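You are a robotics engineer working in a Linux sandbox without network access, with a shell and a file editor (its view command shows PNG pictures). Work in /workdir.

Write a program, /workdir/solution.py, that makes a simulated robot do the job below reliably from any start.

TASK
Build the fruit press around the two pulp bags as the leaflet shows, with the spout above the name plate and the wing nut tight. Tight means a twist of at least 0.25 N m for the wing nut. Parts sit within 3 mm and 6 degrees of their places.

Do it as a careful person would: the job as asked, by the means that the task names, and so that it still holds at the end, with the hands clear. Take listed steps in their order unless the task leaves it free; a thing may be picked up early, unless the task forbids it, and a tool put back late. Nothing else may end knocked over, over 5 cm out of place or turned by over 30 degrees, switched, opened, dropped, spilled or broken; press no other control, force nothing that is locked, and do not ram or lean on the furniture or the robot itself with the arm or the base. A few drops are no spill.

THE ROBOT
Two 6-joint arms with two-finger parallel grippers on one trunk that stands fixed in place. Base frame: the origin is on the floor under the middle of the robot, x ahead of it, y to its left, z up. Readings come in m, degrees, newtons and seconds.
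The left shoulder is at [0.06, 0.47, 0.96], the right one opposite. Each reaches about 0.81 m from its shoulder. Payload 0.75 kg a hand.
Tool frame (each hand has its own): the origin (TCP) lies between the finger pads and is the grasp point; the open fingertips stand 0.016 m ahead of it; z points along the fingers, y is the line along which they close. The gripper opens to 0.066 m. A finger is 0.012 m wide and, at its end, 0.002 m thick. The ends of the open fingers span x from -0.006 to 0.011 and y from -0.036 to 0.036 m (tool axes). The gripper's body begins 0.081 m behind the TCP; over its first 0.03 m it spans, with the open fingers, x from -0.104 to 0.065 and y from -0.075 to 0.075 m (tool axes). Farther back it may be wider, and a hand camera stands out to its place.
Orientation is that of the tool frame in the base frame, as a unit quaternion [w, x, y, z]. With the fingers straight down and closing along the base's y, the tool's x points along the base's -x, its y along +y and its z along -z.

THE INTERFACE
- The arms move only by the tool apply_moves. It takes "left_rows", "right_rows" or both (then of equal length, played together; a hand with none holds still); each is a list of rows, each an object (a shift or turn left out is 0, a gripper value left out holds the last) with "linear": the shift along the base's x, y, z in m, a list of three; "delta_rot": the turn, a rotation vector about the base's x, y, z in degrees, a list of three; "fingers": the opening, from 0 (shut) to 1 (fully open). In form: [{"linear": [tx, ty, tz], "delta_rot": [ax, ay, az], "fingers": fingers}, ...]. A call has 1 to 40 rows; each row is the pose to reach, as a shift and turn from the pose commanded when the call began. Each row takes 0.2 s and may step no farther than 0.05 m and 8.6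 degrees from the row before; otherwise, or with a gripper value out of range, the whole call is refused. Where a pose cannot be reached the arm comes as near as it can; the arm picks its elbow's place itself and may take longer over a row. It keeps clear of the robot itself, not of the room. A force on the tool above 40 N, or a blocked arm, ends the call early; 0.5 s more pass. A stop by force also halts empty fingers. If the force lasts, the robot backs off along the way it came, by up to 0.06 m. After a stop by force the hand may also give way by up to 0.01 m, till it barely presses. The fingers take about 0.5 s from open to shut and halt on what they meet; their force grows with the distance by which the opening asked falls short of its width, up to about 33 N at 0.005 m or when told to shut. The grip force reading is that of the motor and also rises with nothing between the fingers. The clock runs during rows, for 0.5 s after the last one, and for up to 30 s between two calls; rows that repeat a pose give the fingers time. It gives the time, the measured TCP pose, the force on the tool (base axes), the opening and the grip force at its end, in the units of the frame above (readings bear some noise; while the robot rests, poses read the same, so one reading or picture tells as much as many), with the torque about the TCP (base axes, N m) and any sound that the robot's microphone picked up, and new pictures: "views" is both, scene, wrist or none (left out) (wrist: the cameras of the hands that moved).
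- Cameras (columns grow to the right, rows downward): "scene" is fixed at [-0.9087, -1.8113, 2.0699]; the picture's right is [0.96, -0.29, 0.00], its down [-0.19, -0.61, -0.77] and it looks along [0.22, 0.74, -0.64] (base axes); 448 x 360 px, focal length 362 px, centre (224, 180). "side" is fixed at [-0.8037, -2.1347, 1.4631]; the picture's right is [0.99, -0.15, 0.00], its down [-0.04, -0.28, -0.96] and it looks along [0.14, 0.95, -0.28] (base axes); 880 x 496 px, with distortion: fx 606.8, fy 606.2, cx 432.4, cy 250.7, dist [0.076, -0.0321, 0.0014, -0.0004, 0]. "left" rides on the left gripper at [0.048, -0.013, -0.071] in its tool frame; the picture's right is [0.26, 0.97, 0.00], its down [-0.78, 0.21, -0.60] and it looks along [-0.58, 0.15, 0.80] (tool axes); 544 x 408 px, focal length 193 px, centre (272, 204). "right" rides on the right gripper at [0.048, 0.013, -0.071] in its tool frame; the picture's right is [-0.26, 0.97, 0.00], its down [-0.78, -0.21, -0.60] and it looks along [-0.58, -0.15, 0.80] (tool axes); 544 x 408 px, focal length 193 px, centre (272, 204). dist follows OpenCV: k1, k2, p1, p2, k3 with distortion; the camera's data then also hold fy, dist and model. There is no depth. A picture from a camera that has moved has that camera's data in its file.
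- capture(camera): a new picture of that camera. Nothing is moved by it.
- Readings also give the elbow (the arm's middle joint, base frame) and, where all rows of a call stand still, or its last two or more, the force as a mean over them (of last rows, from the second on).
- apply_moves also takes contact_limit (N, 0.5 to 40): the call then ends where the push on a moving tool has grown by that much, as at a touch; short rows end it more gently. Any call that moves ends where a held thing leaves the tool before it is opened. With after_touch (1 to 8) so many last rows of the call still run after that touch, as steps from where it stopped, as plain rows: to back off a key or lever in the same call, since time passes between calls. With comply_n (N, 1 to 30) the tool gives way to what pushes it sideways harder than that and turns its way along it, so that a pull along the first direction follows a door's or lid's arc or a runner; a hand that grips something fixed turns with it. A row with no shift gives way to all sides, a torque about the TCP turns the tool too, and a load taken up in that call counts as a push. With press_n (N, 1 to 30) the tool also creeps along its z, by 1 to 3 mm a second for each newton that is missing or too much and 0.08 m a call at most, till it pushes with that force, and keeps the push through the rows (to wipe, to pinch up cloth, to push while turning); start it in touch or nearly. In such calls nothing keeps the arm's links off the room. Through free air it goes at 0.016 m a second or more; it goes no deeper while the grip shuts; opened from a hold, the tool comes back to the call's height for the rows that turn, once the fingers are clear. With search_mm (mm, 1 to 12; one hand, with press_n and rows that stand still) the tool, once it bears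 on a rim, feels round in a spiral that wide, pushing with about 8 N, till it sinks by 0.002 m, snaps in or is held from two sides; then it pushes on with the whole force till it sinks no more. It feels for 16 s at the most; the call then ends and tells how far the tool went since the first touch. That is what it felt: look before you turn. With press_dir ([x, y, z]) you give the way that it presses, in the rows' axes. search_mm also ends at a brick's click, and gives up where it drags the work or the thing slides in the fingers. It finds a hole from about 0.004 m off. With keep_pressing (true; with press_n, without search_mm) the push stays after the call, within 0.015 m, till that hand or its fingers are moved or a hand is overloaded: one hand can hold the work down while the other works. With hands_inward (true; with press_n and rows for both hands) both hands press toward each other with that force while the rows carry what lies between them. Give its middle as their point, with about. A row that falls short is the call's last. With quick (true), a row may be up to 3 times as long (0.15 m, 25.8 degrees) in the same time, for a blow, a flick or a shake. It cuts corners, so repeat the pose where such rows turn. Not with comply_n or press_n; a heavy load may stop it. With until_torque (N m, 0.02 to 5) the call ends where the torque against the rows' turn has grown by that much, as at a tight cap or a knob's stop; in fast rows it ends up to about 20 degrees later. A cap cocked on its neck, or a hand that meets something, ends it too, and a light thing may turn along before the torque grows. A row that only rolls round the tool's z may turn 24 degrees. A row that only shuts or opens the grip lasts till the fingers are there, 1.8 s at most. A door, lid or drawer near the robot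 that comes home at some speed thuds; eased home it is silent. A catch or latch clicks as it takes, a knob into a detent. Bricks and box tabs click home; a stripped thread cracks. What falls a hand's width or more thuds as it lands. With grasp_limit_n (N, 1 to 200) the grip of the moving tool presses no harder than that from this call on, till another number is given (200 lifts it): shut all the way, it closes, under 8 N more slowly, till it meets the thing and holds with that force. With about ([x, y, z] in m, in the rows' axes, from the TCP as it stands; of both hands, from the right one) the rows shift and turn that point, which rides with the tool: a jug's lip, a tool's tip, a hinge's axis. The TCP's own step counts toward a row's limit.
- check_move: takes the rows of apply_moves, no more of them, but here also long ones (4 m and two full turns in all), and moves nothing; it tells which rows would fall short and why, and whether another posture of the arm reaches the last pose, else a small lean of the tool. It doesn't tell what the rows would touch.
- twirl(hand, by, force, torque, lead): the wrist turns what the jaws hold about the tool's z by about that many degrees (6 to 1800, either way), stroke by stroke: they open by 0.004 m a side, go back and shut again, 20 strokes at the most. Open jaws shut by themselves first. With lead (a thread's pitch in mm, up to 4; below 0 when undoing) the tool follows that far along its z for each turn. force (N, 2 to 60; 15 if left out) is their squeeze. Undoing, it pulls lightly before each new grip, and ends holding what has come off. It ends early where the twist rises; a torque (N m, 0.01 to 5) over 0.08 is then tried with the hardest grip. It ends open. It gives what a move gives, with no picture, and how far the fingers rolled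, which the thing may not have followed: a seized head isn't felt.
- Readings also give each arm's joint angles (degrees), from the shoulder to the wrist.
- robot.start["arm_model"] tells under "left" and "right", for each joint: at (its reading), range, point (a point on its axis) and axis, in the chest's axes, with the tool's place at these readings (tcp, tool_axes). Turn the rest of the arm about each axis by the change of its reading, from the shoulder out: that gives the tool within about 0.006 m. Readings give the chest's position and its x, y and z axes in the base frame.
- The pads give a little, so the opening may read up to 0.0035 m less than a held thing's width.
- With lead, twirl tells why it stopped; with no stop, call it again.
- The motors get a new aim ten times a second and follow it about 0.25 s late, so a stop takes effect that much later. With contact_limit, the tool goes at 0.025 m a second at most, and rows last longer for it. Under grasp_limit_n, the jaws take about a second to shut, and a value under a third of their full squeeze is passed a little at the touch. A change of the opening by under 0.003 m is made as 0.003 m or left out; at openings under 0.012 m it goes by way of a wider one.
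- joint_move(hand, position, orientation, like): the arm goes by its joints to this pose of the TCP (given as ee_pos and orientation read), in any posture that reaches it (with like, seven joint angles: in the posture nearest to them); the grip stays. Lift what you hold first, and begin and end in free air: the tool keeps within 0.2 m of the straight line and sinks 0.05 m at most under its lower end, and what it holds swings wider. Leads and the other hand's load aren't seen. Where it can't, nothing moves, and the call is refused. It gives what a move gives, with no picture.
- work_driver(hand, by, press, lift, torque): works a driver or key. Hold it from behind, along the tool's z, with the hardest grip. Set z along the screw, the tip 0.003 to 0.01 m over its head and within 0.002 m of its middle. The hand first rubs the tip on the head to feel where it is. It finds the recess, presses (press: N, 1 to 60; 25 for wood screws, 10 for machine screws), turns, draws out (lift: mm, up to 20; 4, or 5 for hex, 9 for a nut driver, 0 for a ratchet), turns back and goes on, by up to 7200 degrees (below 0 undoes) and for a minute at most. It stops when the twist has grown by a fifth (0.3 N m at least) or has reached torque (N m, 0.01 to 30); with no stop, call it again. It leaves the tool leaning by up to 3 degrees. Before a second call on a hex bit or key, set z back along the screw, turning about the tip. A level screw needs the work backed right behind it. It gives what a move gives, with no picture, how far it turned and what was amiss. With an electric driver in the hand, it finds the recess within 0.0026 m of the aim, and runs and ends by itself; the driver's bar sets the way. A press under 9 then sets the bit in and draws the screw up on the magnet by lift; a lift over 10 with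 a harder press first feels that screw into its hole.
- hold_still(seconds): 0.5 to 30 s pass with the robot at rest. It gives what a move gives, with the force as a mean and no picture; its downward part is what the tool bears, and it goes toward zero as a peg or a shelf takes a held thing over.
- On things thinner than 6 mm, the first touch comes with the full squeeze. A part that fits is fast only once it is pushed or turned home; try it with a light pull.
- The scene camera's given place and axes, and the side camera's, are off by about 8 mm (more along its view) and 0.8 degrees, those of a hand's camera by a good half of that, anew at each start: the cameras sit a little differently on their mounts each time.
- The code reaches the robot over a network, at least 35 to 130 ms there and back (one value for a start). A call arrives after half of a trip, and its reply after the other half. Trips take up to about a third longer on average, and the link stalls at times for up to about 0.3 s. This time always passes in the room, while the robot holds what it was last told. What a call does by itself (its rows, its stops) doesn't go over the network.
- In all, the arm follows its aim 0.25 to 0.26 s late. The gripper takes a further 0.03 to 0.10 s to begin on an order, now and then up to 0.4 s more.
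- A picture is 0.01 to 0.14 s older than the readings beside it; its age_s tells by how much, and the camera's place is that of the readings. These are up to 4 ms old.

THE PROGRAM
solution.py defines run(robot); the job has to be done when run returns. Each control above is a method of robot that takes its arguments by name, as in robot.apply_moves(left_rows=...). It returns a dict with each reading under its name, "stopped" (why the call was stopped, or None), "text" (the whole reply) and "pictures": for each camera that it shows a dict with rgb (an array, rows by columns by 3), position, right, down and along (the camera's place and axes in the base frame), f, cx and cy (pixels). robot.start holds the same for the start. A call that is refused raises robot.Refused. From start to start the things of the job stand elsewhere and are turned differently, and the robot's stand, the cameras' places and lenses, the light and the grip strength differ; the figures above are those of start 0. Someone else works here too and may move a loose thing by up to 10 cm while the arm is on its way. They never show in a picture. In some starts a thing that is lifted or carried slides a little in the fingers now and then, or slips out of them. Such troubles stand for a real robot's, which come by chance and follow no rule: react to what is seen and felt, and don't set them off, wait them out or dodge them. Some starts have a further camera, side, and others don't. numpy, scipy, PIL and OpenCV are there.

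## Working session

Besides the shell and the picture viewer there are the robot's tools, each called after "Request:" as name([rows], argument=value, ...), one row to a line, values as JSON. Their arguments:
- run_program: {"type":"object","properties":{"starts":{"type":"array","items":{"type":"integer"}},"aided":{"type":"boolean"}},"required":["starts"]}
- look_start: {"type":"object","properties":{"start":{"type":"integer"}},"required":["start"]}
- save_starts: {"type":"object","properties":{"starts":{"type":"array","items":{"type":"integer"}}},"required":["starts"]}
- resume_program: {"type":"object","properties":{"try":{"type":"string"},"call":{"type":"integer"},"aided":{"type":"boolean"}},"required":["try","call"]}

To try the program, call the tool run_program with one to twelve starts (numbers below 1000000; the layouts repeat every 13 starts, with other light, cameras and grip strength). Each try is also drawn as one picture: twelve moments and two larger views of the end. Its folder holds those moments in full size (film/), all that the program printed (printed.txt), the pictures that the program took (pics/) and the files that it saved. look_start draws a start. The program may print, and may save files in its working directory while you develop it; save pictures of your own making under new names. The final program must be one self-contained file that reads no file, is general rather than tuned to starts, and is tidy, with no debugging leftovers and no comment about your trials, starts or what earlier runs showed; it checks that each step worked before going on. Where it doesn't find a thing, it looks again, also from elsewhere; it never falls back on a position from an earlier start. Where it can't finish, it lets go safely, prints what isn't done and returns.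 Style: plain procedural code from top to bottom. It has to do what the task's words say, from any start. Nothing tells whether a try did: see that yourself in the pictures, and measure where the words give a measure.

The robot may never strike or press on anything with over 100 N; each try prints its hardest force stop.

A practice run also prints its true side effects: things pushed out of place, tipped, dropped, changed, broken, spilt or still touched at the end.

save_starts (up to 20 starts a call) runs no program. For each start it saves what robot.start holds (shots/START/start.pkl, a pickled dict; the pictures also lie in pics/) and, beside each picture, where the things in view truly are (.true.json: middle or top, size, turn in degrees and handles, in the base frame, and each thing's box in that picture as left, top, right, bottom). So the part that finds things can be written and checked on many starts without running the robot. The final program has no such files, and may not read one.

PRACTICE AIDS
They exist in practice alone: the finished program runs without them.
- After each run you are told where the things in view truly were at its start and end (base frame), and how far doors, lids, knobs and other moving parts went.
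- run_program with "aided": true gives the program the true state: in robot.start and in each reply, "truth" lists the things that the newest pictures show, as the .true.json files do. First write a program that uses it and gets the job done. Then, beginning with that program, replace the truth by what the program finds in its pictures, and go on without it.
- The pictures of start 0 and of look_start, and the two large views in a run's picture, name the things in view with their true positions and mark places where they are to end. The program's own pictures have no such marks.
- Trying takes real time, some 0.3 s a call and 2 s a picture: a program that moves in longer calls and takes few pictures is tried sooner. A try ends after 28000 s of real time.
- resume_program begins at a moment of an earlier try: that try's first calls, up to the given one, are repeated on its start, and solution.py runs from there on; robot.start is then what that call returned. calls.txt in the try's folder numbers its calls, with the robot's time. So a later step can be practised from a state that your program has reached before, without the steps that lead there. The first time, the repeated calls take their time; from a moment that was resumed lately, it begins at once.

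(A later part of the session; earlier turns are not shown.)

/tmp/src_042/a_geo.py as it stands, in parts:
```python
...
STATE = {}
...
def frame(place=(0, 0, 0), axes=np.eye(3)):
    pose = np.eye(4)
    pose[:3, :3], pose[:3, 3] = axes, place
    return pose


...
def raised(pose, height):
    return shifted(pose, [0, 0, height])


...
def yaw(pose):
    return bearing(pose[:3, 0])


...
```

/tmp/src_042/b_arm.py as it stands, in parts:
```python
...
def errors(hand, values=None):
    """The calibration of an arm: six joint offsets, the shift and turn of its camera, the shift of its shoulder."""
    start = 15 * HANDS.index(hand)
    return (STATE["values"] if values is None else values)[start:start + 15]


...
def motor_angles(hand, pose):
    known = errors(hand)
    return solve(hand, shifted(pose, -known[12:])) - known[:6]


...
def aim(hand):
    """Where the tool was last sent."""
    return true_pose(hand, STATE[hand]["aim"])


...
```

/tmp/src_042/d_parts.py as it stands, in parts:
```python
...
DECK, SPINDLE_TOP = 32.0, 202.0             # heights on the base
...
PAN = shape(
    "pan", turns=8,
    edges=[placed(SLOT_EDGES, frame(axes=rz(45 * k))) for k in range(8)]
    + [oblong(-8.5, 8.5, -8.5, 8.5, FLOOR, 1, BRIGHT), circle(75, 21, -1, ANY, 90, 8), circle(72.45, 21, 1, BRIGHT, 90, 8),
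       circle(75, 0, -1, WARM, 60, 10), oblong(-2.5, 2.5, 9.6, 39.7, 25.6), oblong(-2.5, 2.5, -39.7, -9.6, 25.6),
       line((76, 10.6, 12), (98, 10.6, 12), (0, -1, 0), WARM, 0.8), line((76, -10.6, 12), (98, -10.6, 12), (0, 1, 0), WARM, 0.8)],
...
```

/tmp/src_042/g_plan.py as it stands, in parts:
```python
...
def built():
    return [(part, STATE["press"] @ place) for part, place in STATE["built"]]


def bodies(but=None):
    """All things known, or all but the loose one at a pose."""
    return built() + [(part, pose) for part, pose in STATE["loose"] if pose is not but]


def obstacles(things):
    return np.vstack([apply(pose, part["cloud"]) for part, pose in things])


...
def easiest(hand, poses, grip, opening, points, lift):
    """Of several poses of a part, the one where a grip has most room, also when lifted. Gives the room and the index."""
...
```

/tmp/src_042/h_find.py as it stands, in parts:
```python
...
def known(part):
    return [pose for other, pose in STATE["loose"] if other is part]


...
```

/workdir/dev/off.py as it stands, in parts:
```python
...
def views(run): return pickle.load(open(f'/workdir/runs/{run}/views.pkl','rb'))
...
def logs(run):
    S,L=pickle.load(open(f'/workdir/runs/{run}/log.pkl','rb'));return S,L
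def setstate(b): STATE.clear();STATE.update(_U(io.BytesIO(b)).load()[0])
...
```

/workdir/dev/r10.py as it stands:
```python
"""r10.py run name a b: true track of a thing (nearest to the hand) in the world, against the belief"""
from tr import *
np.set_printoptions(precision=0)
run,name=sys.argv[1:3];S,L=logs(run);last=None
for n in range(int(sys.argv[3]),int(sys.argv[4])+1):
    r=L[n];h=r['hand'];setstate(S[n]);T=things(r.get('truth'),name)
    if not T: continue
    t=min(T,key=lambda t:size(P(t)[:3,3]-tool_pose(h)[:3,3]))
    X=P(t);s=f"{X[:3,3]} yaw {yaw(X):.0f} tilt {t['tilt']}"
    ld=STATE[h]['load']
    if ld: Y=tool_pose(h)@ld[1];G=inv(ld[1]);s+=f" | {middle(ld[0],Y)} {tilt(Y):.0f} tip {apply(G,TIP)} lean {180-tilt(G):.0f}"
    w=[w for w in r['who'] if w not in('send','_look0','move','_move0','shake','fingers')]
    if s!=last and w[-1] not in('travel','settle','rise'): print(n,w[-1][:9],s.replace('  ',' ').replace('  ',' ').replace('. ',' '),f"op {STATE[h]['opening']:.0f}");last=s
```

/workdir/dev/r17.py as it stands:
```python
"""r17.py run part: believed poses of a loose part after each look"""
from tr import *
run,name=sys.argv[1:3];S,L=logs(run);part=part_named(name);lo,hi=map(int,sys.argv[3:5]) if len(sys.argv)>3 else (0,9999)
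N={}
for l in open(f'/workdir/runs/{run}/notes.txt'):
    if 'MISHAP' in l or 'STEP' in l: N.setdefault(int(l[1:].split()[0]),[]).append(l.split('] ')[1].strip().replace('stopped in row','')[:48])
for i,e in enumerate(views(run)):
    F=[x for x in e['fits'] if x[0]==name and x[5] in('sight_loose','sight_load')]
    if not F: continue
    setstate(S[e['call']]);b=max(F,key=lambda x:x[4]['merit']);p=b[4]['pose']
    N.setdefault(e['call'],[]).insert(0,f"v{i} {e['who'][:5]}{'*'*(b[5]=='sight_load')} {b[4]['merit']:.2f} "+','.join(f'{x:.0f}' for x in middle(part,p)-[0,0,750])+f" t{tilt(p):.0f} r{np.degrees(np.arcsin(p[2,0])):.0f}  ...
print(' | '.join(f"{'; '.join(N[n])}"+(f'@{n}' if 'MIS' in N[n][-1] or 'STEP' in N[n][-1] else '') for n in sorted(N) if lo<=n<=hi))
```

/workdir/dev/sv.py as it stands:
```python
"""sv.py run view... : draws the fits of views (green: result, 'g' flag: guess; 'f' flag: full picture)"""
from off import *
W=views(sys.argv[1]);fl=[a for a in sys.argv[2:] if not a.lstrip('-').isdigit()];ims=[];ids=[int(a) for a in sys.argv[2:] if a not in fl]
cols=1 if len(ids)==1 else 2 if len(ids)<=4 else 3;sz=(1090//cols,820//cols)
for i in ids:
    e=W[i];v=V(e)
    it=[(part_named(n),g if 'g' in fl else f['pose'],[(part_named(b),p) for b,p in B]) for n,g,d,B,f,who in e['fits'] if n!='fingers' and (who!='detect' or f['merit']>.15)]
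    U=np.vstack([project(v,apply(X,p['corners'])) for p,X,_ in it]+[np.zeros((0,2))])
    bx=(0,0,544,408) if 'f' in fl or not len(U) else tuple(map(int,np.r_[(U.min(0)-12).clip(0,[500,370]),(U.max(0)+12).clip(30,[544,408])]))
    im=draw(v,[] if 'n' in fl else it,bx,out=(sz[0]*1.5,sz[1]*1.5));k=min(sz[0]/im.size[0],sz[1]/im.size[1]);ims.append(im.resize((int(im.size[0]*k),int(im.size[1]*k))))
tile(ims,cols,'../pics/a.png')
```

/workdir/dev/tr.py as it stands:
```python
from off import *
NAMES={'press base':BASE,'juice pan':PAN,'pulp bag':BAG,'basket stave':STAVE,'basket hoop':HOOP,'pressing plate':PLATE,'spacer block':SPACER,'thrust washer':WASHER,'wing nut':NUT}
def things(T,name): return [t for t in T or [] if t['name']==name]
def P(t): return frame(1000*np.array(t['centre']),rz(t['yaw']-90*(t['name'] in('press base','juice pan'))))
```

Request:
run_program(starts=[78,79,80,81,82,83,84,85,87,88,89,90], aided=true)

```text
start 78: the program ran to its end; ended at 3091 s after 1127 calls; force stops 0; side effects: none; picture: runs/042_start78/film.png
truly, at the start (base frame, m): press base middle [0.547, 0.023, 0.851], turned -88.0 degrees; juice pan middle [0.541, 0.205, 0.763], turned -86.0 degrees; pulp bag middle [0.634, 0.364, 0.781], turned -2.0 degrees; pulp bag middle [0.636, 0.424, 0.781], turned -2.0 degrees; basket stave middle [0.557, -0.141, 0.798], turned -71.0 degrees; basket stave middle [0.574, -0.19, 0.798], turned -71.0 degrees; basket stave middle [0.591, -0.239, 0.798], turned -71.0 degrees; basket stave middle [0.607, -0.288, 0.798], turned -71.0 degrees; basket stave middle [0.611, -0.123, 0.798], turned -71.0 degrees; basket stave middle [0.627, -0.172, 0.798], turned -71.0 degrees; basket stave middle [0.644, -0.221, 0.798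], turned -71.0 degrees; basket stave middle [0.66, -0.271, 0.798], turned -71.0 degrees; basket hoop middle [0.46, 0.425, 0.758], turned -72.0 degrees; pressing plate middle [0.496, -0.42, 0.765], turned -75.0 degrees; spacer block middle [0.484, -0.102, 0.759], turned -88.0 degrees; spacer block middle [0.484, -0.171, 0.759], turned -106.0 degrees
truly, at the end (base frame, m): press base middle [0.328, -0.116, 0.851], turned -101.0 degrees; juice pan middle [0.316, -0.113, 0.795], turned -101.0 degrees; pulp bag middle [0.305, -0.11, 0.826], turned -102.0 degrees; pulp bag middle [0.348, -0.119, 0.826], turned -101.0 degrees; basket stave middle [0.3, -0.075, 0.829], turned -146.0 degrees; basket stave middle [0.375, -0.125, 0.829], turned 78.0 degrees; basket stave middle [0.338, -0.067, 0.829], turned 169.0 degrees; basket stave middle [0.368, -0.088, 0.829], turned 123.0 degrees; basket stave middle [0.286, -0.142, 0.829], turned -56.0 degrees; basket stave middle [0.318, -0.163, 0.829], turned -11.0 degrees; basket stave middle [0.279, -0.106, 0.829], turned -101.0 degrees; basket stave middle [0.355, -0.155, 0.829], turned 34.0 degrees; basket hoop middle [0.328, -0.115, 0.866], turned 111.0 degrees; pressing plate middle [0.328, -0.115, 0.868], turned -24.0 degrees; spacer block middle [0.328, -0.115, 0.91], turned -96.0 degrees; spacer block middle [0.328, -0.116, 0.892], turned -95.0 degrees
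The press is built and the wing nut is tight.

start 79: the program ran to its end; ended at 2951 s after 1074 calls; force stops 0; side effects: none; picture: runs/042_start79/film.png
truly, at the start (base frame, m): press base middle [0.578, -0.07, 0.851], turned -91.0 degrees; juice pan middle [0.482, 0.125, 0.763], turned -85.0 degrees; pulp bag middle [0.646, 0.23, 0.781], turned -3.0 degrees; pulp bag middle [0.649, 0.29, 0.781], turned -3.0 degrees; basket stave middle [0.583, -0.232, 0.798], turned -91.0 degrees; basket stave middle [0.581, -0.284, 0.798], turned -91.0 degrees; basket stave middle [0.58, -0.336, 0.798], turned -91.0 degrees; basket stave middle [0.579, -0.388, 0.798], turned -91.0 degrees; basket stave middle [0.638, -0.233, 0.798], turned -91.0 degrees; basket stave middle [0.637, -0.285, 0.798], turned -91.0 degrees; basket stave middle [0.636, -0.337, 0.798], turned -91.0 degrees; basket stave middle [0.635, -0.389, 0.798], turned -91.0 degrees; basket hoop middle [0.499, 0.311, 0.758], turned -76.0 degrees; pressing plate middle [0.489, -0.489, 0.765], turned -83.0 degrees; spacer block middle [0.369, -0.181, 0.759], turned -90.0 degrees; spacer block middle [0.465, -0.229, 0.759], turned -84.0 degrees
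truly, at the end (base frame, m): press base middle [0.331, -0.119, 0.851], turned -105.0 degrees; juice pan middle [0.32, -0.117, 0.795], turned -106.0 degrees; pulp bag middle [0.31, -0.111, 0.826], turned -107.0 degrees; pulp bag middle [0.353, -0.124, 0.826], turned -107.0 degrees; basket stave middle [0.307, -0.077, 0.829], turned -151.0 degrees; basket stave middle [0.378, -0.133, 0.829], turned 74.0 degrees; basket stave middle [0.344, -0.073, 0.829], turned 164.0 degrees; basket stave middle [0.373, -0.096, 0.829], turned 119.0 degrees; basket stave middle [0.288, -0.143, 0.829], turned -61.0 degrees; basket stave middle [0.317, -0.166, 0.829], turned -16.0 degrees; basket stave middle [0.284, -0.106, 0.829], turned -106.0 degrees; basket stave middle [0.354, -0.163, 0.829], turned 29.0 degrees; basket hoop middle [0.332, -0.119, 0.866], turned 148.0 degrees; pressing plate middle [0.331, -0.119, 0.868], turned -21.0 degrees; spacer block middle [0.331, -0.119, 0.892], turned -85.0 degrees; spacer block middle [0.331, -0.119, 0.91], turned -64.0 degrees
The press is built and the wing nut is tight.

start 80: the program ran to its end; ended at 3082 s after 1111 calls; force stops 0; side effects: none; picture: runs/042_start80/film.png
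truly, at the start (base frame, m): press base middle [0.517, -0.158, 0.851], turned -88.0 degrees; juice pan middle [0.503, 0.026, 0.763], turned -85.0 degrees; pulp bag middle [0.661, 0.065, 0.781], turned 2.0 degrees; pulp bag middle [0.66, 0.125, 0.781], turned 2.0 degrees; basket stave middle [0.557, -0.305, 0.798], turned -72.0 degrees; basket stave middle [0.573, -0.354, 0.798], turned -72.0 degrees; basket stave middle [0.589, -0.404, 0.798], turned -72.0 degrees; basket stave middle [0.605, -0.454, 0.798], turned -72.0 degrees; basket stave middle [0.611, -0.288, 0.798], turned -72.0 degrees; basket stave middle [0.626, -0.337, 0.798], turned -72.0 degrees; basket stave middle [0.642, -0.387, 0.798], turned -72.0 degrees; basket stave middle [0.658, -0.437, 0.798], turned -72.0 degrees; basket hoop middle [0.412, 0.208, 0.758], turned -79.0 degrees; pressing plate middle [0.552, -0.591, 0.765], turned -64.0 degrees; spacer block middle [0.459, -0.336, 0.759], turned -87.0 degrees; spacer block middle [0.374, -0.297, 0.759], turned -59.0 degrees
truly, at the end (base frame, m): press base middle [0.321, -0.131, 0.851], turned -107.0 degrees; juice pan middle [0.31, -0.128, 0.795], turned -108.0 degrees; pulp bag middle [0.299, -0.124, 0.826], turned -108.0 degrees; pulp bag middle [0.341, -0.139, 0.826], turned -108.0 degrees; basket stave middle [0.364, -0.109, 0.829], turned 118.0 degrees; basket stave middle [0.336, -0.085, 0.829], turned 162.0 degrees; basket stave middle [0.368, -0.146, 0.829], turned 73.0 degrees; basket stave middle [0.298, -0.088, 0.829], turned -153.0 degrees; basket stave middle [0.343, -0.174, 0.829], turned 28.0 degrees; basket stave middle [0.274, -0.116, 0.829], turned -107.0 degrees; basket stave middle [0.306, -0.178, 0.829], turned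 -18.0 degrees; basket stave middle [0.277, -0.154, 0.829], turned -63.0 degrees; basket hoop middle [0.321, -0.132, 0.866], turned -11.0 degrees; pressing plate middle [0.321, -0.132, 0.868], turned 9.0 degrees; spacer block middle [0.322, -0.131, 0.892], turned -48.0 degrees; spacer block middle [0.322, -0.131, 0.91], turned -48.0 degrees
The press is built and the wing nut is tight.

start 81: the program ran to its end; ended at 3117 s after 1098 calls; force stops 0; side effects: none; picture: runs/042_start81/film.png
truly, at the start (base frame, m): press base middle [0.561, -0.191, 0.851], turned -86.0 degrees; juice pan middle [0.506, 0.014, 0.763], turned -88.0 degrees; pulp bag middle [0.711, 0.178, 0.781], turned 14.0 degrees; pulp bag middle [0.696, 0.236, 0.781], turned 14.0 degrees; basket stave middle [0.564, -0.336, 0.798], turned -89.0 degrees; basket stave middle [0.565, -0.388, 0.798], turned -89.0 degrees; basket stave middle [0.566, -0.44, 0.798], turned -89.0 degrees; basket stave middle [0.567, -0.492, 0.798], turned -89.0 degrees; basket stave middle [0.62, -0.335, 0.798], turned -89.0 degrees; basket stave middle [0.621, -0.387, 0.798], turned -89.0 degrees; basket stave middle [0.622, -0.439, 0.798], turned -89.0 degrees; basket stave middle [0.623, -0.491, 0.798], turned -89.0 degrees; basket hoop middle [0.419, 0.235, 0.758], turned -88.0 degrees; pressing plate middle [0.537, -0.585, 0.765], turned -79.0 degrees; spacer block middle [0.402, -0.247, 0.759], turned -91.0 degrees; spacer block middle [0.49, -0.349, 0.759], turned -91.0 degrees
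truly, at the end (base frame, m): press base middle [0.326, -0.132, 0.851], turned -103.0 degrees; juice pan middle [0.315, -0.13, 0.795], turned -103.0 degrees; pulp bag middle [0.304, -0.128, 0.826], turned -103.0 degrees; pulp bag middle [0.347, -0.135, 0.826], turned -105.0 degrees; basket stave middle [0.352, -0.173, 0.829], turned 32.0 degrees; basket stave middle [0.3, -0.091, 0.829], turned -148.0 degrees; basket stave middle [0.367, -0.106, 0.829], turned 123.0 degrees; basket stave middle [0.336, -0.085, 0.829], turned 167.0 degrees; basket stave middle [0.373, -0.143, 0.829], turned 77.0 degrees; basket stave middle [0.284, -0.157, 0.829], turned -58.0 degrees; basket stave middle [0.278, -0.121, 0.829], turned -102.0 degrees; basket stave middle [0.314, -0.179, 0.829], turned -13.0 degrees; basket hoop middle [0.325, -0.132, 0.866], turned 153.0 degrees; pressing plate middle [0.325, -0.133, 0.868], turned -18.0 degrees; spacer block middle [0.326, -0.132, 0.892], turned -62.0 degrees; spacer block middle [0.326, -0.132, 0.91], turned -60.0 degrees
The press is built and the wing nut is tight.

start 82: the program ran to its end; ended at 2795 s after 1014 calls; force stops 0; side effects: none; picture: runs/042_start82/film.png
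truly, at the start (base frame, m): press base middle [0.542, -0.063, 0.851], turned -80.0 degrees; juice pan middle [0.505, 0.146, 0.763], turned -90.0 degrees; pulp bag middle [0.65, 0.245, 0.781], turned 0.0 degrees; pulp bag middle [0.65, 0.305, 0.781], turned 0.0 degrees; basket stave middle [0.557, -0.22, 0.798], turned -87.0 degrees; basket stave middle [0.56, -0.272, 0.798], turned -87.0 degrees; basket stave middle [0.563, -0.324, 0.798], turned -87.0 degrees; basket stave middle [0.566, -0.376, 0.798], turned -87.0 degrees; basket stave middle [0.613, -0.217, 0.798], turned -87.0 degrees; basket stave middle [0.616, -0.269, 0.798], turned -87.0 degrees; basket stave middle [0.619, -0.321, 0.798], turned -87.0 degrees; basket stave middle [0.622, -0.373, 0.798], turned -87.0 degrees; basket hoop middle [0.515, 0.334, 0.758], turned -87.0 degrees; pressing plate middle [0.603, -0.534, 0.765], turned -56.0 degrees; spacer block middle [0.473, -0.211, 0.759], turned -102.0 degrees; spacer block middle [0.455, -0.322, 0.759], turned -70.0 degrees
truly, at the end (base frame, m): press base middle [0.324, -0.115, 0.851], turned -105.0 degrees; juice pan middle [0.313, -0.112, 0.795], turned -106.0 degrees; pulp bag middle [0.302, -0.109, 0.826], turned -106.0 degrees; pulp bag middle [0.345, -0.121, 0.826], turned -106.0 degrees; basket stave middle [0.3, -0.073, 0.829], turned -150.0 degrees; basket stave middle [0.372, -0.129, 0.829], turned 75.0 degrees; basket stave middle [0.338, -0.068, 0.829], turned 164.0 degrees; basket stave middle [0.367, -0.092, 0.829], turned 119.0 degrees; basket stave middle [0.282, -0.139, 0.829], turned -61.0 degrees; basket stave middle [0.312, -0.163, 0.829], turned -16.0 degrees; basket stave middle [0.278, -0.102, 0.829], turned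 -105.0 degrees; basket stave middle [0.348, -0.159, 0.829], turned 29.0 degrees; basket hoop middle [0.324, -0.115, 0.866], turned -106.0 degrees; pressing plate middle [0.325, -0.115, 0.868], turned 8.0 degrees; spacer block middle [0.325, -0.115, 0.892], turned -90.0 degrees; spacer block middle [0.325, -0.114, 0.91], turned -40.0 degrees
The press is built and the wing nut is tight.

start 83: the program ran to its end; ended at 2910 s after 1047 calls; force stops 0; side effects: none; picture: runs/042_start83/film.png
truly, at the start (base frame, m): press base middle [0.523, -0.067, 0.851], turned -84.0 degrees; juice pan middle [0.545, 0.111, 0.763], turned -90.0 degrees; pulp bag middle [0.648, 0.262, 0.781], turned 6.0 degrees; pulp bag middle [0.642, 0.321, 0.781], turned 6.0 degrees; basket stave middle [0.591, -0.237, 0.798], turned -97.0 degrees; basket stave middle [0.585, -0.288, 0.798], turned -97.0 degrees; basket stave middle [0.578, -0.34, 0.798], turned -97.0 degrees; basket stave middle [0.572, -0.392, 0.798], turned -97.0 degrees; basket stave middle [0.647, -0.244, 0.798], turned -97.0 degrees; basket stave middle [0.64, -0.295, 0.798], turned -97.0 degrees; basket stave middle [0.634, -0.347, 0.798], turned -97.0 degrees; basket stave middle [0.628, -0.398, 0.798], turned -97.0 degrees; basket hoop middle [0.48, 0.294, 0.758], turned -67.0 degrees; pressing plate middle [0.532, -0.521, 0.765], turned -66.0 degrees; spacer block middle [0.384, -0.112, 0.759], turned -69.0 degrees; spacer block middle [0.38, -0.203, 0.759], turned -86.0 degrees
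truly, at the end (base frame, m): press base middle [0.336, -0.114, 0.851], turned -102.0 degrees; juice pan middle [0.325, -0.112, 0.795], turned -103.0 degrees; pulp bag middle [0.314, -0.109, 0.826], turned -104.0 degrees; pulp bag middle [0.358, -0.119, 0.826], turned -103.0 degrees; basket stave middle [0.362, -0.155, 0.829], turned 32.0 degrees; basket stave middle [0.384, -0.124, 0.829], turned 77.0 degrees; basket stave middle [0.346, -0.067, 0.829], turned 167.0 degrees; basket stave middle [0.377, -0.088, 0.829], turned 122.0 degrees; basket stave middle [0.294, -0.14, 0.829], turned -58.0 degrees; basket stave middle [0.326, -0.163, 0.829], turned -12.0 degrees; basket stave middle [0.288, -0.104, 0.829], turned -102.0 degrees; basket stave middle [0.31, -0.072, 0.829], turned -148.0 degrees; basket hoop middle [0.335, -0.114, 0.866], turned -66.0 degrees; pressing plate middle [0.337, -0.114, 0.868], turned -4.0 degrees; spacer block middle [0.336, -0.114, 0.91], turned -55.0 degrees; spacer block middle [0.337, -0.114, 0.892], turned -86.0 degrees
The press is built and the wing nut is tight.

start 84: the program ran to its end; ended at 2822 s after 1019 calls; force stops 0; side effects: none; picture: runs/042_start84/film.png
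truly, at the start (base frame, m): press base middle [0.561, -0.081, 0.851], turned -86.0 degrees; juice pan middle [0.504, 0.111, 0.763], turned -95.0 degrees; pulp bag middle [0.675, 0.288, 0.781], turned 24.0 degrees; pulp bag middle [0.65, 0.343, 0.781], turned 24.0 degrees; basket stave middle [0.572, -0.244, 0.798], turned -81.0 degrees; basket stave middle [0.58, -0.295, 0.798], turned -81.0 degrees; basket stave middle [0.588, -0.347, 0.798], turned -81.0 degrees; basket stave middle [0.596, -0.398, 0.798], turned -81.0 degrees; basket stave middle [0.627, -0.235, 0.798], turned -81.0 degrees; basket stave middle [0.635, -0.287, 0.798], turned -81.0 degrees; basket stave middle [0.643, -0.338, 0.798], turned -81.0 degrees; basket stave middle [0.651, -0.389, 0.798], turned -81.0 degrees; basket hoop middle [0.451, 0.297, 0.758], turned -125.0 degrees; pressing plate middle [0.533, -0.512, 0.765], turned -91.0 degrees; spacer block middle [0.383, -0.173, 0.759], turned -91.0 degrees; spacer block middle [0.454, -0.291, 0.759], turned -93.0 degrees
truly, at the end (base frame, m): press base middle [0.32, -0.123, 0.851], turned -104.0 degrees; juice pan middle [0.309, -0.121, 0.795], turned -104.0 degrees; pulp bag middle [0.298, -0.117, 0.826], turned -105.0 degrees; pulp bag middle [0.341, -0.129, 0.826], turned -106.0 degrees; basket stave middle [0.296, -0.082, 0.829], turned -149.0 degrees; basket stave middle [0.368, -0.136, 0.829], turned 76.0 degrees; basket stave middle [0.333, -0.076, 0.829], turned 166.0 degrees; basket stave middle [0.363, -0.098, 0.829], turned 121.0 degrees; basket stave middle [0.278, -0.148, 0.829], turned -60.0 degrees; basket stave middle [0.308, -0.171, 0.829], turned -14.0 degrees; basket stave middle [0.274, -0.111, 0.829],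 turned -104.0 degrees; basket stave middle [0.345, -0.165, 0.829], turned 30.0 degrees; basket hoop middle [0.321, -0.125, 0.866], turned -68.0 degrees; pressing plate middle [0.32, -0.122, 0.868], turned -31.0 degrees; spacer block middle [0.321, -0.123, 0.892], turned -81.0 degrees; spacer block middle [0.321, -0.124, 0.91], turned -62.0 degrees
The press is built and the wing nut is tight.

start 85: the program ran to its end; ended at 2656 s after 948 calls; force stops 0; side effects: none; picture: runs/042_start85/film.png
truly, at the start (base frame, m): press base middle [0.499, -0.091, 0.851], turned -88.0 degrees; juice pan middle [0.478, 0.117, 0.763], turned -113.0 degrees; pulp bag middle [0.654, 0.278, 0.781], turned 12.0 degrees; pulp bag middle [0.642, 0.336, 0.781], turned 12.0 degrees; basket stave middle [0.588, -0.23, 0.798], turned -79.0 degrees; basket stave middle [0.598, -0.281, 0.798], turned -79.0 degrees; basket stave middle [0.608, -0.332, 0.798], turned -79.0 degrees; basket stave middle [0.618, -0.383, 0.798], turned -79.0 degrees; basket stave middle [0.643, -0.219, 0.798], turned -79.0 degrees; basket stave middle [0.653, -0.27, 0.798], turned -79.0 degrees; basket stave middle [0.663, -0.321, 0.798], turned -79.0 degrees; basket stave middle [0.673, -0.372, 0.798], turned -79.0 degrees; basket hoop middle [0.48, 0.322, 0.758], turned -92.0 degrees; pressing plate middle [0.596, -0.482, 0.765], turned -87.0 degrees; spacer block middle [0.433, -0.218, 0.759], turned -83.0 degrees; spacer block middle [0.442, -0.331, 0.759], turned -101.0 degrees
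truly, at the end (base frame, m): press base middle [0.337, -0.113, 0.851], turned -100.0 degrees; juice pan middle [0.326, -0.111, 0.795], turned -101.0 degrees; pulp bag middle [0.313, -0.109, 0.826], turned -101.0 degrees; pulp bag middle [0.359, -0.117, 0.826], turned -102.0 degrees; basket stave middle [0.31, -0.074, 0.829], turned -146.0 degrees; basket stave middle [0.384, -0.122, 0.829], turned 79.0 degrees; basket stave middle [0.346, -0.066, 0.829], turned 170.0 degrees; basket stave middle [0.378, -0.085, 0.829], turned 124.0 degrees; basket stave middle [0.296, -0.141, 0.829], turned -55.0 degrees; basket stave middle [0.328, -0.161, 0.829], turned -11.0 degrees; basket stave middle [0.289, -0.104, 0.829], turned -101.0 degrees; basket stave middle [0.364, -0.153, 0.829], turned 34.0 degrees; basket hoop middle [0.336, -0.111, 0.866], turned -50.0 degrees; pressing plate middle [0.337, -0.112, 0.868], turned -37.0 degrees; spacer block middle [0.337, -0.112, 0.892], turned -93.0 degrees; spacer block middle [0.336, -0.112, 0.91], turned -59.0 degrees
The press is built and the wing nut is tight.

start 87: the program ran to its end; ended at 3212 s after 1170 calls; force stops 0; side effects: none; picture: runs/042_start87/film.png
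truly, at the start (base frame, m): press base middle [0.554, -0.056, 0.851], turned -85.0 degrees; juice pan middle [0.477, 0.144, 0.763], turned -93.0 degrees; pulp bag middle [0.637, 0.293, 0.781], turned -5.0 degrees; pulp bag middle [0.642, 0.353, 0.781], turned -5.0 degrees; basket stave middle [0.567, -0.237, 0.798], turned -70.0 degrees; basket stave middle [0.585, -0.285, 0.798], turned -70.0 degrees; basket stave middle [0.603, -0.334, 0.798], turned -70.0 degrees; basket stave middle [0.621, -0.383, 0.798], turned -70.0 degrees; basket stave middle [0.619, -0.217, 0.798], turned -70.0 degrees; basket stave middle [0.637, -0.266, 0.798], turned -70.0 degrees; basket stave middle [0.656, -0.314, 0.798], turned -70.0 degrees; basket stave middle [0.674, -0.363, 0.798], turned -70.0 degrees; basket hoop middle [0.461, 0.318, 0.758], turned -108.0 degrees; pressing plate middle [0.683, -0.487, 0.765], turned -108.0 degrees; spacer block middle [0.486, -0.192, 0.759], turned -118.0 degrees; spacer block middle [0.39, -0.223, 0.759], turned -56.0 degrees
truly, at the end (base frame, m): press base middle [0.326, -0.116, 0.851], turned -105.0 degrees; juice pan middle [0.315, -0.113, 0.795], turned -105.0 degrees; pulp bag middle [0.346, -0.121, 0.826], turned -104.0 degrees; pulp bag middle [0.305, -0.11, 0.826], turned -106.0 degrees; basket stave middle [0.34, -0.068, 0.829], turned 165.0 degrees; basket stave middle [0.369, -0.091, 0.829], turned 120.0 degrees; basket stave middle [0.374, -0.128, 0.829], turned 75.0 degrees; basket stave middle [0.302, -0.074, 0.829], turned -150.0 degrees; basket stave middle [0.279, -0.104, 0.829], turned -105.0 degrees; basket stave middle [0.351, -0.158, 0.829], turned 30.0 degrees; basket stave middle [0.314, -0.163, 0.829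], turned -15.0 degrees; basket stave middle [0.284, -0.14, 0.829], turned -60.0 degrees; basket hoop middle [0.327, -0.115, 0.866], turned -62.0 degrees; pressing plate middle [0.327, -0.115, 0.868], turned -63.0 degrees; spacer block middle [0.326, -0.115, 0.91], turned -172.0 degrees; spacer block middle [0.327, -0.115, 0.892], turned -40.0 degrees
The press is built and the wing nut is tight.

start 88: the program ran to its end; ended at 2670 s after 970 calls; force stops 0; side effects: none; picture: runs/042_start88/film.png
truly, at the start (base frame, m): press base middle [0.482, -0.058, 0.851], turned -80.0 degrees; juice pan middle [0.528, 0.125, 0.763], turned -90.0 degrees; pulp bag middle [0.65, 0.254, 0.781], turned 4.0 degrees; pulp bag middle [0.645, 0.314, 0.781], turned 4.0 degrees; basket stave middle [0.571, -0.228, 0.798], turned -97.0 degrees; basket stave middle [0.564, -0.279, 0.798], turned -97.0 degrees; basket stave middle [0.558, -0.331, 0.798], turned -97.0 degrees; basket stave middle [0.552, -0.383, 0.798], turned -97.0 degrees; basket stave middle [0.626, -0.235, 0.798], turned -97.0 degrees; basket stave middle [0.62, -0.286, 0.798], turned -97.0 degrees; basket stave middle [0.614, -0.338, 0.798], turned -97.0 degrees; basket stave middle [0.607, -0.389, 0.798], turned -97.0 degrees; basket hoop middle [0.476, 0.33, 0.758], turned -114.0 degrees; pressing plate middle [0.66, -0.49, 0.765], turned -97.0 degrees; spacer block middle [0.475, -0.229, 0.759], turned -113.0 degrees; spacer block middle [0.4, -0.3, 0.759], turned -92.0 degrees
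truly, at the end (base frame, m): press base middle [0.33, -0.119, 0.851], turned -102.0 degrees; juice pan middle [0.318, -0.117, 0.795], turned -102.0 degrees; pulp bag middle [0.308, -0.114, 0.826], turned -103.0 degrees; pulp bag middle [0.353, -0.124, 0.826], turned -103.0 degrees; basket stave middle [0.357, -0.16, 0.829], turned 33.0 degrees; basket stave middle [0.377, -0.129, 0.829], turned 78.0 degrees; basket stave middle [0.339, -0.072, 0.829], turned 168.0 degrees; basket stave middle [0.371, -0.092, 0.829], turned 123.0 degrees; basket stave middle [0.288, -0.145, 0.829], turned -57.0 degrees; basket stave middle [0.319, -0.167, 0.829], turned -12.0 degrees; basket stave middle [0.282, -0.108, 0.829], turned -101.0 degrees; basket stave middle [0.303, -0.078, 0.829], turned -147.0 degrees; basket hoop middle [0.329, -0.119, 0.866], turned 113.0 degrees; pressing plate middle [0.33, -0.119, 0.868], turned -50.0 degrees; spacer block middle [0.33, -0.118, 0.892], turned -80.0 degrees; spacer block middle [0.329, -0.118, 0.91], turned -74.0 degrees
The press is built and the wing nut is tight.

start 89: the program ran to its end; ended at 801 s after 275 calls; force stops 0; side effects: none; picture: runs/042_start89/film.png
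truly, at the start (base frame, m): press base middle [0.577, -0.181, 0.851], turned -78.0 degrees; juice pan middle [0.541, 0.009, 0.763], turned -92.0 degrees; pulp bag middle [0.665, 0.178, 0.781], turned 12.0 degrees; pulp bag middle [0.653, 0.237, 0.781], turned 12.0 degrees; basket stave middle [0.573, -0.328, 0.798], turned -85.0 degrees; basket stave middle [0.577, -0.38, 0.798], turned -85.0 degrees; basket stave middle [0.582, -0.432, 0.798], turned -85.0 degrees; basket stave middle [0.586, -0.484, 0.798], turned -85.0 degrees; basket stave middle [0.629, -0.323, 0.798], turned -85.0 degrees; basket stave middle [0.633, -0.375, 0.798], turned -85.0 degrees; basket stave middle [0.638, -0.427, 0.798], turned -85.0 degrees; basket stave middle [0.642, -0.479, 0.798], turned -85.0 degrees; basket hoop middle [0.375, 0.186, 0.758], turned -73.0 degrees; pressing plate middle [0.494, -0.623, 0.765], turned -121.0 degrees; spacer block middle [0.501, -0.325, 0.759], turned -92.0 degrees; spacer block middle [0.49, -0.455, 0.759], turned -109.0 degrees
truly, at the end (base frame, m): press base middle [0.333, -0.129, 0.851], turned -97.0 degrees; juice pan middle [0.537, 0.015, 0.763], turned -92.0 degrees; pulp bag middle [0.665, 0.178, 0.781], turned 12.0 degrees; pulp bag middle [0.653, 0.237, 0.781], turned 12.0 degrees; basket stave middle [0.573, -0.328, 0.798], turned -85.0 degrees; basket stave middle [0.577, -0.38, 0.798], turned -85.0 degrees; basket stave middle [0.582, -0.432, 0.798], turned -85.0 degrees; basket stave middle [0.586, -0.484, 0.798], turned -85.0 degrees; basket stave middle [0.629, -0.323, 0.798], turned -85.0 degrees; basket stave middle [0.633, -0.375, 0.798], turned -85.0 degrees; basket stave middle [0.638, -0.427, 0.798], turned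 -85.0 degrees; basket stave middle [0.642, -0.479, 0.798], turned -85.0 degrees; basket hoop middle [0.375, 0.186, 0.758], turned -73.0 degrees; pressing plate middle [0.494, -0.623, 0.765], turned -121.0 degrees; spacer block middle [0.281, -0.558, 0.759], turned -128.0 degrees; spacer block middle [0.49, -0.455, 0.759], turned -109.0 degrees
Gave up, as a place is out of reach. Not done: pan, pulp bag, pulp bag, stave, stave, stave, stave, stave, stave, stave, stave, check of the staves, hoop, check of the staves, pressing plate, spacer, spacer, washer, wing nut, tightening.

start 90: the program ran to its end; ended at 3094 s after 1119 calls; force stops 0; side effects: none; picture: runs/042_start90/film.png
truly, at the start (base frame, m): press base middle [0.486, -0.086, 0.851], turned -98.0 degrees; juice pan middle [0.475, 0.121, 0.763], turned -89.0 degrees; pulp bag middle [0.637, 0.3, 0.781], turned -7.0 degrees; pulp bag middle [0.645, 0.36, 0.781], turned -7.0 degrees; basket stave middle [0.578, -0.234, 0.798], turned -88.0 degrees; basket stave middle [0.58, -0.286, 0.798], turned -88.0 degrees; basket stave middle [0.581, -0.338, 0.798], turned -88.0 degrees; basket stave middle [0.583, -0.39, 0.798], turned -88.0 degrees; basket stave middle [0.634, -0.232, 0.798], turned -88.0 degrees; basket stave middle [0.636, -0.284, 0.798], turned -88.0 degrees; basket stave middle [0.637, -0.336, 0.798], turned -88.0 degrees; basket stave middle [0.639, -0.388, 0.798], turned -88.0 degrees; basket hoop middle [0.466, 0.297, 0.758], turned -110.0 degrees; pressing plate middle [0.552, -0.491, 0.765], turned -106.0 degrees; spacer block middle [0.472, -0.232, 0.759], turned -113.0 degrees; spacer block middle [0.507, -0.349, 0.759], turned -86.0 degrees
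truly, at the end (base frame, m): press base middle [0.34, -0.116, 0.851], turned -106.0 degrees; juice pan middle [0.329, -0.112, 0.795], turned -106.0 degrees; pulp bag middle [0.36, -0.121, 0.826], turned -108.0 degrees; pulp bag middle [0.317, -0.108, 0.826], turned -106.0 degrees; basket stave middle [0.317, -0.073, 0.829], turned -150.0 degrees; basket stave middle [0.387, -0.129, 0.829], turned 74.0 degrees; basket stave middle [0.354, -0.068, 0.829], turned 164.0 degrees; basket stave middle [0.382, -0.092, 0.829], turned 119.0 degrees; basket stave middle [0.297, -0.139, 0.829], turned -62.0 degrees; basket stave middle [0.326, -0.162, 0.829], turned -16.0 degrees; basket stave middle [0.293, -0.102, 0.829], turned -105.0 degrees; basket stave middle [0.364, -0.158, 0.829], turned 29.0 degrees; basket hoop middle [0.339, -0.116, 0.866], turned -67.0 degrees; pressing plate middle [0.341, -0.116, 0.868], turned -48.0 degrees; spacer block middle [0.341, -0.116, 0.892], turned -71.0 degrees; spacer block middle [0.34, -0.116, 0.91], turned -43.0 degrees
The press is built and the wing nut is tight.
```

```bash
cd /workdir/dev; bash sm.sh 042 | cut -c1-100 | sed 's/MISHAP//' | tr '\n' ';' | sed 's/== 042_start/\n/g'; echo; bash nt.sh 042_start89 "BASE|room|MISH|miss|down|STEP" 70 | tail -22 | tr '\n' ';'; cat > /tmp/q.py <<'E'
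import sys; sys.path.insert(0,'/workdir/dev')
from tr import *
np.set_printoptions(precision=1)
S,L=logs('042_start89')
import re
ns=[int(l[1:].split()[0]) for l in open('/workdir/runs/042_start89/notes.txt') if 'MISHAP' in l]
for n in ns:
    setstate(S[n]);print('\n',n,[w for w in L[n]['who'] if w[0]!='_'][-5:],STATE['left']['angles'],aim('left')[:3,3],bool(STATE['left']['load']),end='')
print(errors('left')[:6])
E
python /tmp/q.py; grep -n "def within_reach" -A14 ../src/f_calib.py; grep -n "def rise" -A8 ../src/f_calib.py
```

```text
78;2:pan [270 v53]  the pan is not where it was;20:wing [960 v182]  the held thing left the tool;
79;1:base [63 v23]  the spacer is not where it was;
80;2:pan [180 v37]  the pan is not where it was;3:pulp [295 v55]  the pulp bag does not sit at its place;18:spacer [862 v162]  there is no room to grip the spacer;
81;
82;
83;
84;1:base [169 v35]  the washer is not where it was;
85;14:hoop [604 v125]  the hoop is not where it was;
87;3:pulp [318 v55]  the pulp bag does not sit at its place;
88;
89;2:pan [229 v42]  the held thing left the tool;2:pan [246 v45]  a place is out of reach;2:pan [252 v46]  a place is out of reach;2:pan [258 v47]  a place is out of reach;2:pan [264 v48]  a place is out of reach;2:pan [270 v49]  a place is out of reach;
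90;4:pulp [316 v58]  the pulp bag does not sit at its place;4:pulp [349 v64]  the pulp bag does not sit at its place;
[0 v-1] STEP 0 calibration 0.00;[45 v17] STEP 1 base 156.90;[109 v30] BASE [197.3 -71.6 0 0 0 23.5];[129 v32] BASE [160.6 -76.5 0 0 0 22.7];[153 v34] BASE [35.7 -83.6 0 0 0 14.4];[171 v36] BASE [7 -80.6 0 0 0 13.4];[191 v38] BASE [-6.1 -24.2 0 0 0 5.7];[210 v40] BASE [-3.8 -14.4 0 0 0 6.1];[210 v40] STEP 2 pan 607.30;[229 v42] MISHAP stopped in row 11 (left hand): the held thing left th;[246 v45] MISHAP a place is out of reach;[252 v46] MISHAP a place is out of reach;[258 v47] MISHAP a place is out of reach;[264 v48] MISHAP a place is out of reach;[270 v49] MISHAP a place is out of reach;
 229 ['build_in', 'fetch', 'pick_up', 'move', 'send'] [30.6 60.5 49.4 46.5 56.3 95.9] [545.5  40.2 813.2] True
 246 ['build_in', 'fetch', 'travel', 'move', 'send'] [ 72.1  57.6  28.1 -21.3 119.9 -33.4] [269.3  17.4 928. ] False
 252 ['build_in', 'fetch', 'travel', 'move', 'send'] [ 72.   63.9  28.7 -19.4 120.4 -30.8] [260.3  27.1 865.3] False
 258 ['build_in', 'fetch', 'travel', 'move', 'send'] [ 72.1  62.9  30.5 -19.3 119.8 -30. ] [260.3  27.2 865.4] False
 264 ['build_in', 'fetch', 'travel', 'move', 'send'] [ 71.9  64.   28.8 -19.5 120.3 -30.5] [261.   26.4 865. ] False
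 270 ['build_in', 'fetch', 'travel', 'move', 'send'] [ 72.   64.5  28.5 -19.7 120.4 -31. ] [260.6  26.6 865.1] False[-0.1 -0.2  0.1  1.5  0.6  0.4]
33:def within_reach(hand, pose):
34-    """A pose drawn in toward the shoulder and tilted as far as the arm's joints demand."""
35-    while motor_angles(hand, pose)[2] < LOWEST[2]:
36-        pose = shifted(pose, -3 * rz(heading(hand, apply(pose, [0, 0, -WRIST])))[:, 0])
37-    return true_pose(hand, motor_angles(hand, pose).clip(LOWEST, HIGHEST))
38-
39-
40-def rise(hand, height=OVERHEAD):
41-    if aim(hand)[2, 3] < height - 10:
42-        move(hand, within_reach(hand, raised(aim(hand), height - aim(hand)[2, 3])), pace=20)
43-
44-
45-def park(hand):
46-    rise(hand)
47-    move(hand, frame([380, SHOULDER[hand][1], OVERHEAD + 20], DOWN), opening=OPEN)
40:def rise(hand, height=OVERHEAD):
41-    if aim(hand)[2, 3] < height - 10:
42-        move(hand, within_reach(hand, raised(aim(hand), height - aim(hand)[2, 3])), pace=20)
43-
44-
45-def park(hand):
46-    rise(hand)
47-    move(hand, frame([380, SHOULDER[hand][1], OVERHEAD + 20], DOWN), opening=OPEN)
48-
```

```bash
cd /workdir/dev && python r10.py 042_start89 'juice pan' 218 240 | cut -c1-120; cat > /tmp/q.py <<'E'
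import sys; sys.path.insert(0,'/workdir/dev')
from tr import *
np.set_printoptions(precision=1)
def show(run,n,S):
    setstate(S[n]);g=[STATE['press']@frame([0,0,DECK])]
    if not known(PAN): return
    p=known(PAN)[0]
    print(run[-2:],n,p[:2,3].round(),'goal',*[f"{easiest('left',g,x,9,obstacles(built()),180)[0]:.0f}" for x in PAN['grips']],'| pick',*[f"{easiest('left',[p],x,19,obstacles(bodies(p)),40)[0]:.0f}" for x in PAN['grips']])
    return g
S,L=logs('042_start89')
for n in (211,244): g=show('89',n,S)
for x in PAN['grips'][:4]: print(motor_angles('left',g[0]@x),motor_angles('left',raised(g[0]@x,180)))
import os
for run in sorted(os.listdir('/workdir/runs')):
    if run[:3] in('042','039'):
        S,L=logs(run);n=[int(l[1:].split()[0]) for l in open(f'/workdir/runs/{run}/notes.txt') if 'STEP 2 ' in l][0];show(run,n+1,S)
E
python /tmp/q.py
```

```text
219 look [541 9 763.] yaw 178 tilt 0 op 19
228 close_on [541 9 763.] yaw 178 tilt 0 | [548 5 764.] 0 tip [ 0 -20 21.] lean 45 op 6
229 pick_up [537 15 763.] yaw 178 tilt 0 | [544 7 796.] 1 tip [ 0 -20 21.] lean 45 op 0
230 let_off [537 15 763.] yaw 178 tilt 0 op 0
89 211 [548.   4.] goal 7 -17 8 -21 7 -17 8 -22 | pick -0 -17 0 -17 -1 -17 0 -17
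89 244 [543.  10.] goal 7 -17 8 -21 7 -17 8 -22 | pick -17 2 -17 2 -17 2 -17 2
[ 57.4  49.9  68.   38.2  37.8 113.1] [ 57.4  38.6  53.3  25.6  59.7 131.9]
[ 71.9  78.3  11.1 -20.2 123.8 -31.8] [ 71.9  65.6  11.1 -24.1 135.7 -37.7]
[56.  49.1 73.6 54.9 33.6 96.5] [ 56.   35.2  62.7  35.1  51.1 122.9]
[ 72.5  79.6  11.1 -24.2 128.7 -33.4] [ 72.5  67.1  11.1 -29.5 140.  -40.9]
65 235 [551. 208.] goal 7 -16 7 -21 7 -17 8 -21 | pick 8 -17 5 -17 8 -17 8 -17
66 176 [496. 127.] goal 7 -17 8 -20 7 -17 8 -20 | pick 8 -17 4 -17 8 -17 7 -17
67 176 [520.  26.] goal 7 -18 8 -22 7 -18 8 -23 | pick 8 -16 5 -16 8 -17 8 -17
68 202 [515.  16.] goal 7 -17 7 -20 7 -17 8 -20 | pick 8 -17 7 -17 8 -17 7 -17
69 153 [522. 145.] goal 7 -18 8 -23 7 -19 8 -24 | pick 8 -16 7 -17 8 -17 7 -17
70 153 [555. 105.] goal 7 -17 8 -20 7 -17 8 -21 | pick 8 -17 4 -17 8 -17 8 -17
71 154 [524. 110.] goal 7 -16 8 -19 7 -16 8 -20 | pick 8 -16 4 -17 8 -16 8 -17
72 133 [490. 105.] goal 7 -17 8 -21 7 -17 8 -21 | pick 8 -16 4 -17 8 -17 7 -17
73 122 [536. 122.] goal 7 -17 7 -22 7 -18 8 -22 | pick 8 -17 3 -17 8 -17 8 -17
74 161 [493. 143.] goal 7 -17 8 -21 7 -18 8 -22 | pick 8 -17 4 -18 8 -17 7 -17
76 207 [548.   5.] goal 7 -17 8 -21 7 -17 8 -22 | pick -0 -17 0 -17 -1 -17 0 -17
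77 114 [480. 122.] goal 7 -17 8 -17 7 -17 8 -17 | pick 8 -17 4 -17 8 -17 7 -17
78 262 [552. 209.] goal 7 -16 7 -20 7 -17 8 -21 | pick 8 -16 8 -17 8 -17 8 -17
79 184 [496. 126.] goal 7 -17 8 -19 7 -17 8 -20 | pick 8 -17 4 -17 8 -17 7 -17
80 172 [520.  27.] goal 7 -16 8 -19 7 -17 8 -19 | pick 8 -16 4 -17 8 -17 8 -17
81 209 [514.  14.] goal 7 -16 7 -20 7 -17 8 -20 | pick 8 -16 7 -16 8 -17 7 -17
82 190 [522. 144.] goal 7 -16 8 -20 7 -17 8 -21 | pick 8 -16 7 -17 8 -17 7 -17
83 153 [556. 105.] goal 7 -16 8 -20 7 -17 8 -21 | pick 8 -16 4 -17 8 -17 8 -17
84 204 [524. 110.] goal 7 -17 8 -21 7 -17 8 -21 | pick 8 -16 4 -17 8 -17 8 -17
85 124 [490. 106.] goal 7 -17 8 -22 7 -18 8 -22 | pick 8 -16 4 -17 8 -16 7 -17
87 172 [492. 143.] goal 7 -16 8 -19 7 -17 8 -20 | pick 8 -16 5 -17 8 -17 7 -17
88 136 [538. 124.] goal 7 -16 7 -19 7 -17 8 -20 | pick 8 -17 3 -17 8 -17 8 -17
89 211 [548.   4.] goal 7 -17 8 -21 7 -17 8 -22 | pick -0 -17 0 -17 -1 -17 0 -17
90 132 [479. 121.] goal 7 -17 8 -17 7 -17 8 -18 | pick 8 -17 5 -17 8 -17 7 -17
```

```bash
cd /workdir/dev && python r17.py 042_start89 pan 210 250; python - <<'E'
from tr import *
for i in (42,43,44,45):
    e=views('042_start89')[i];F=[x for x in e['fits'] if x[0]=='pan']
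    print(i,e['who'],[(x[5][:6],round(yaw(x[4]['pose'])),round(100*x[4]['sharpness'])) for x in F[::2]][:26])
E
python sv.py 042_start89 42 43 44 45 f
```

```text
STEP 2 pan 607.30@210 | v42 pick_ 0.62 547,5,14 t0 r-0 y178 | MISHAP  11 (left hand): the held thing left the @229 | v45 close 0.60 543,10,14 t0 r0 y178 | MISHAP a place is out of reach@246
42 pick_up [('sight_', 178, 88), ('sight_', -137, 73), ('sight_', -92, 72), ('sight_', -47, 71), ('sight_', -2, 79), ('sight_', 43, 82), ('sight_', 88, 73), ('sight_', 133, 81)]
43 view_from_above []
44 view_from_above [('detect', -2, 73)]
45 close_view [('detect', 178, 85), ('sight_', 178, 85), ('sight_', -137, 68), ('sight_', -92, 76), ('sight_', -47, 76), ('sight_', -2, 85), ('sight_', 43, 68), ('sight_', 88, 75), ('sight_', 133, 68), ('sight_', -2, 85), ('sight_', 43, 68), ('sight_', 88, 75), ('sight_', 133, 68), ('sight_', 178, 85), ('sight_', -137, 68), ('sight_', -92, 76), ('sight_', -47, 76)]
```

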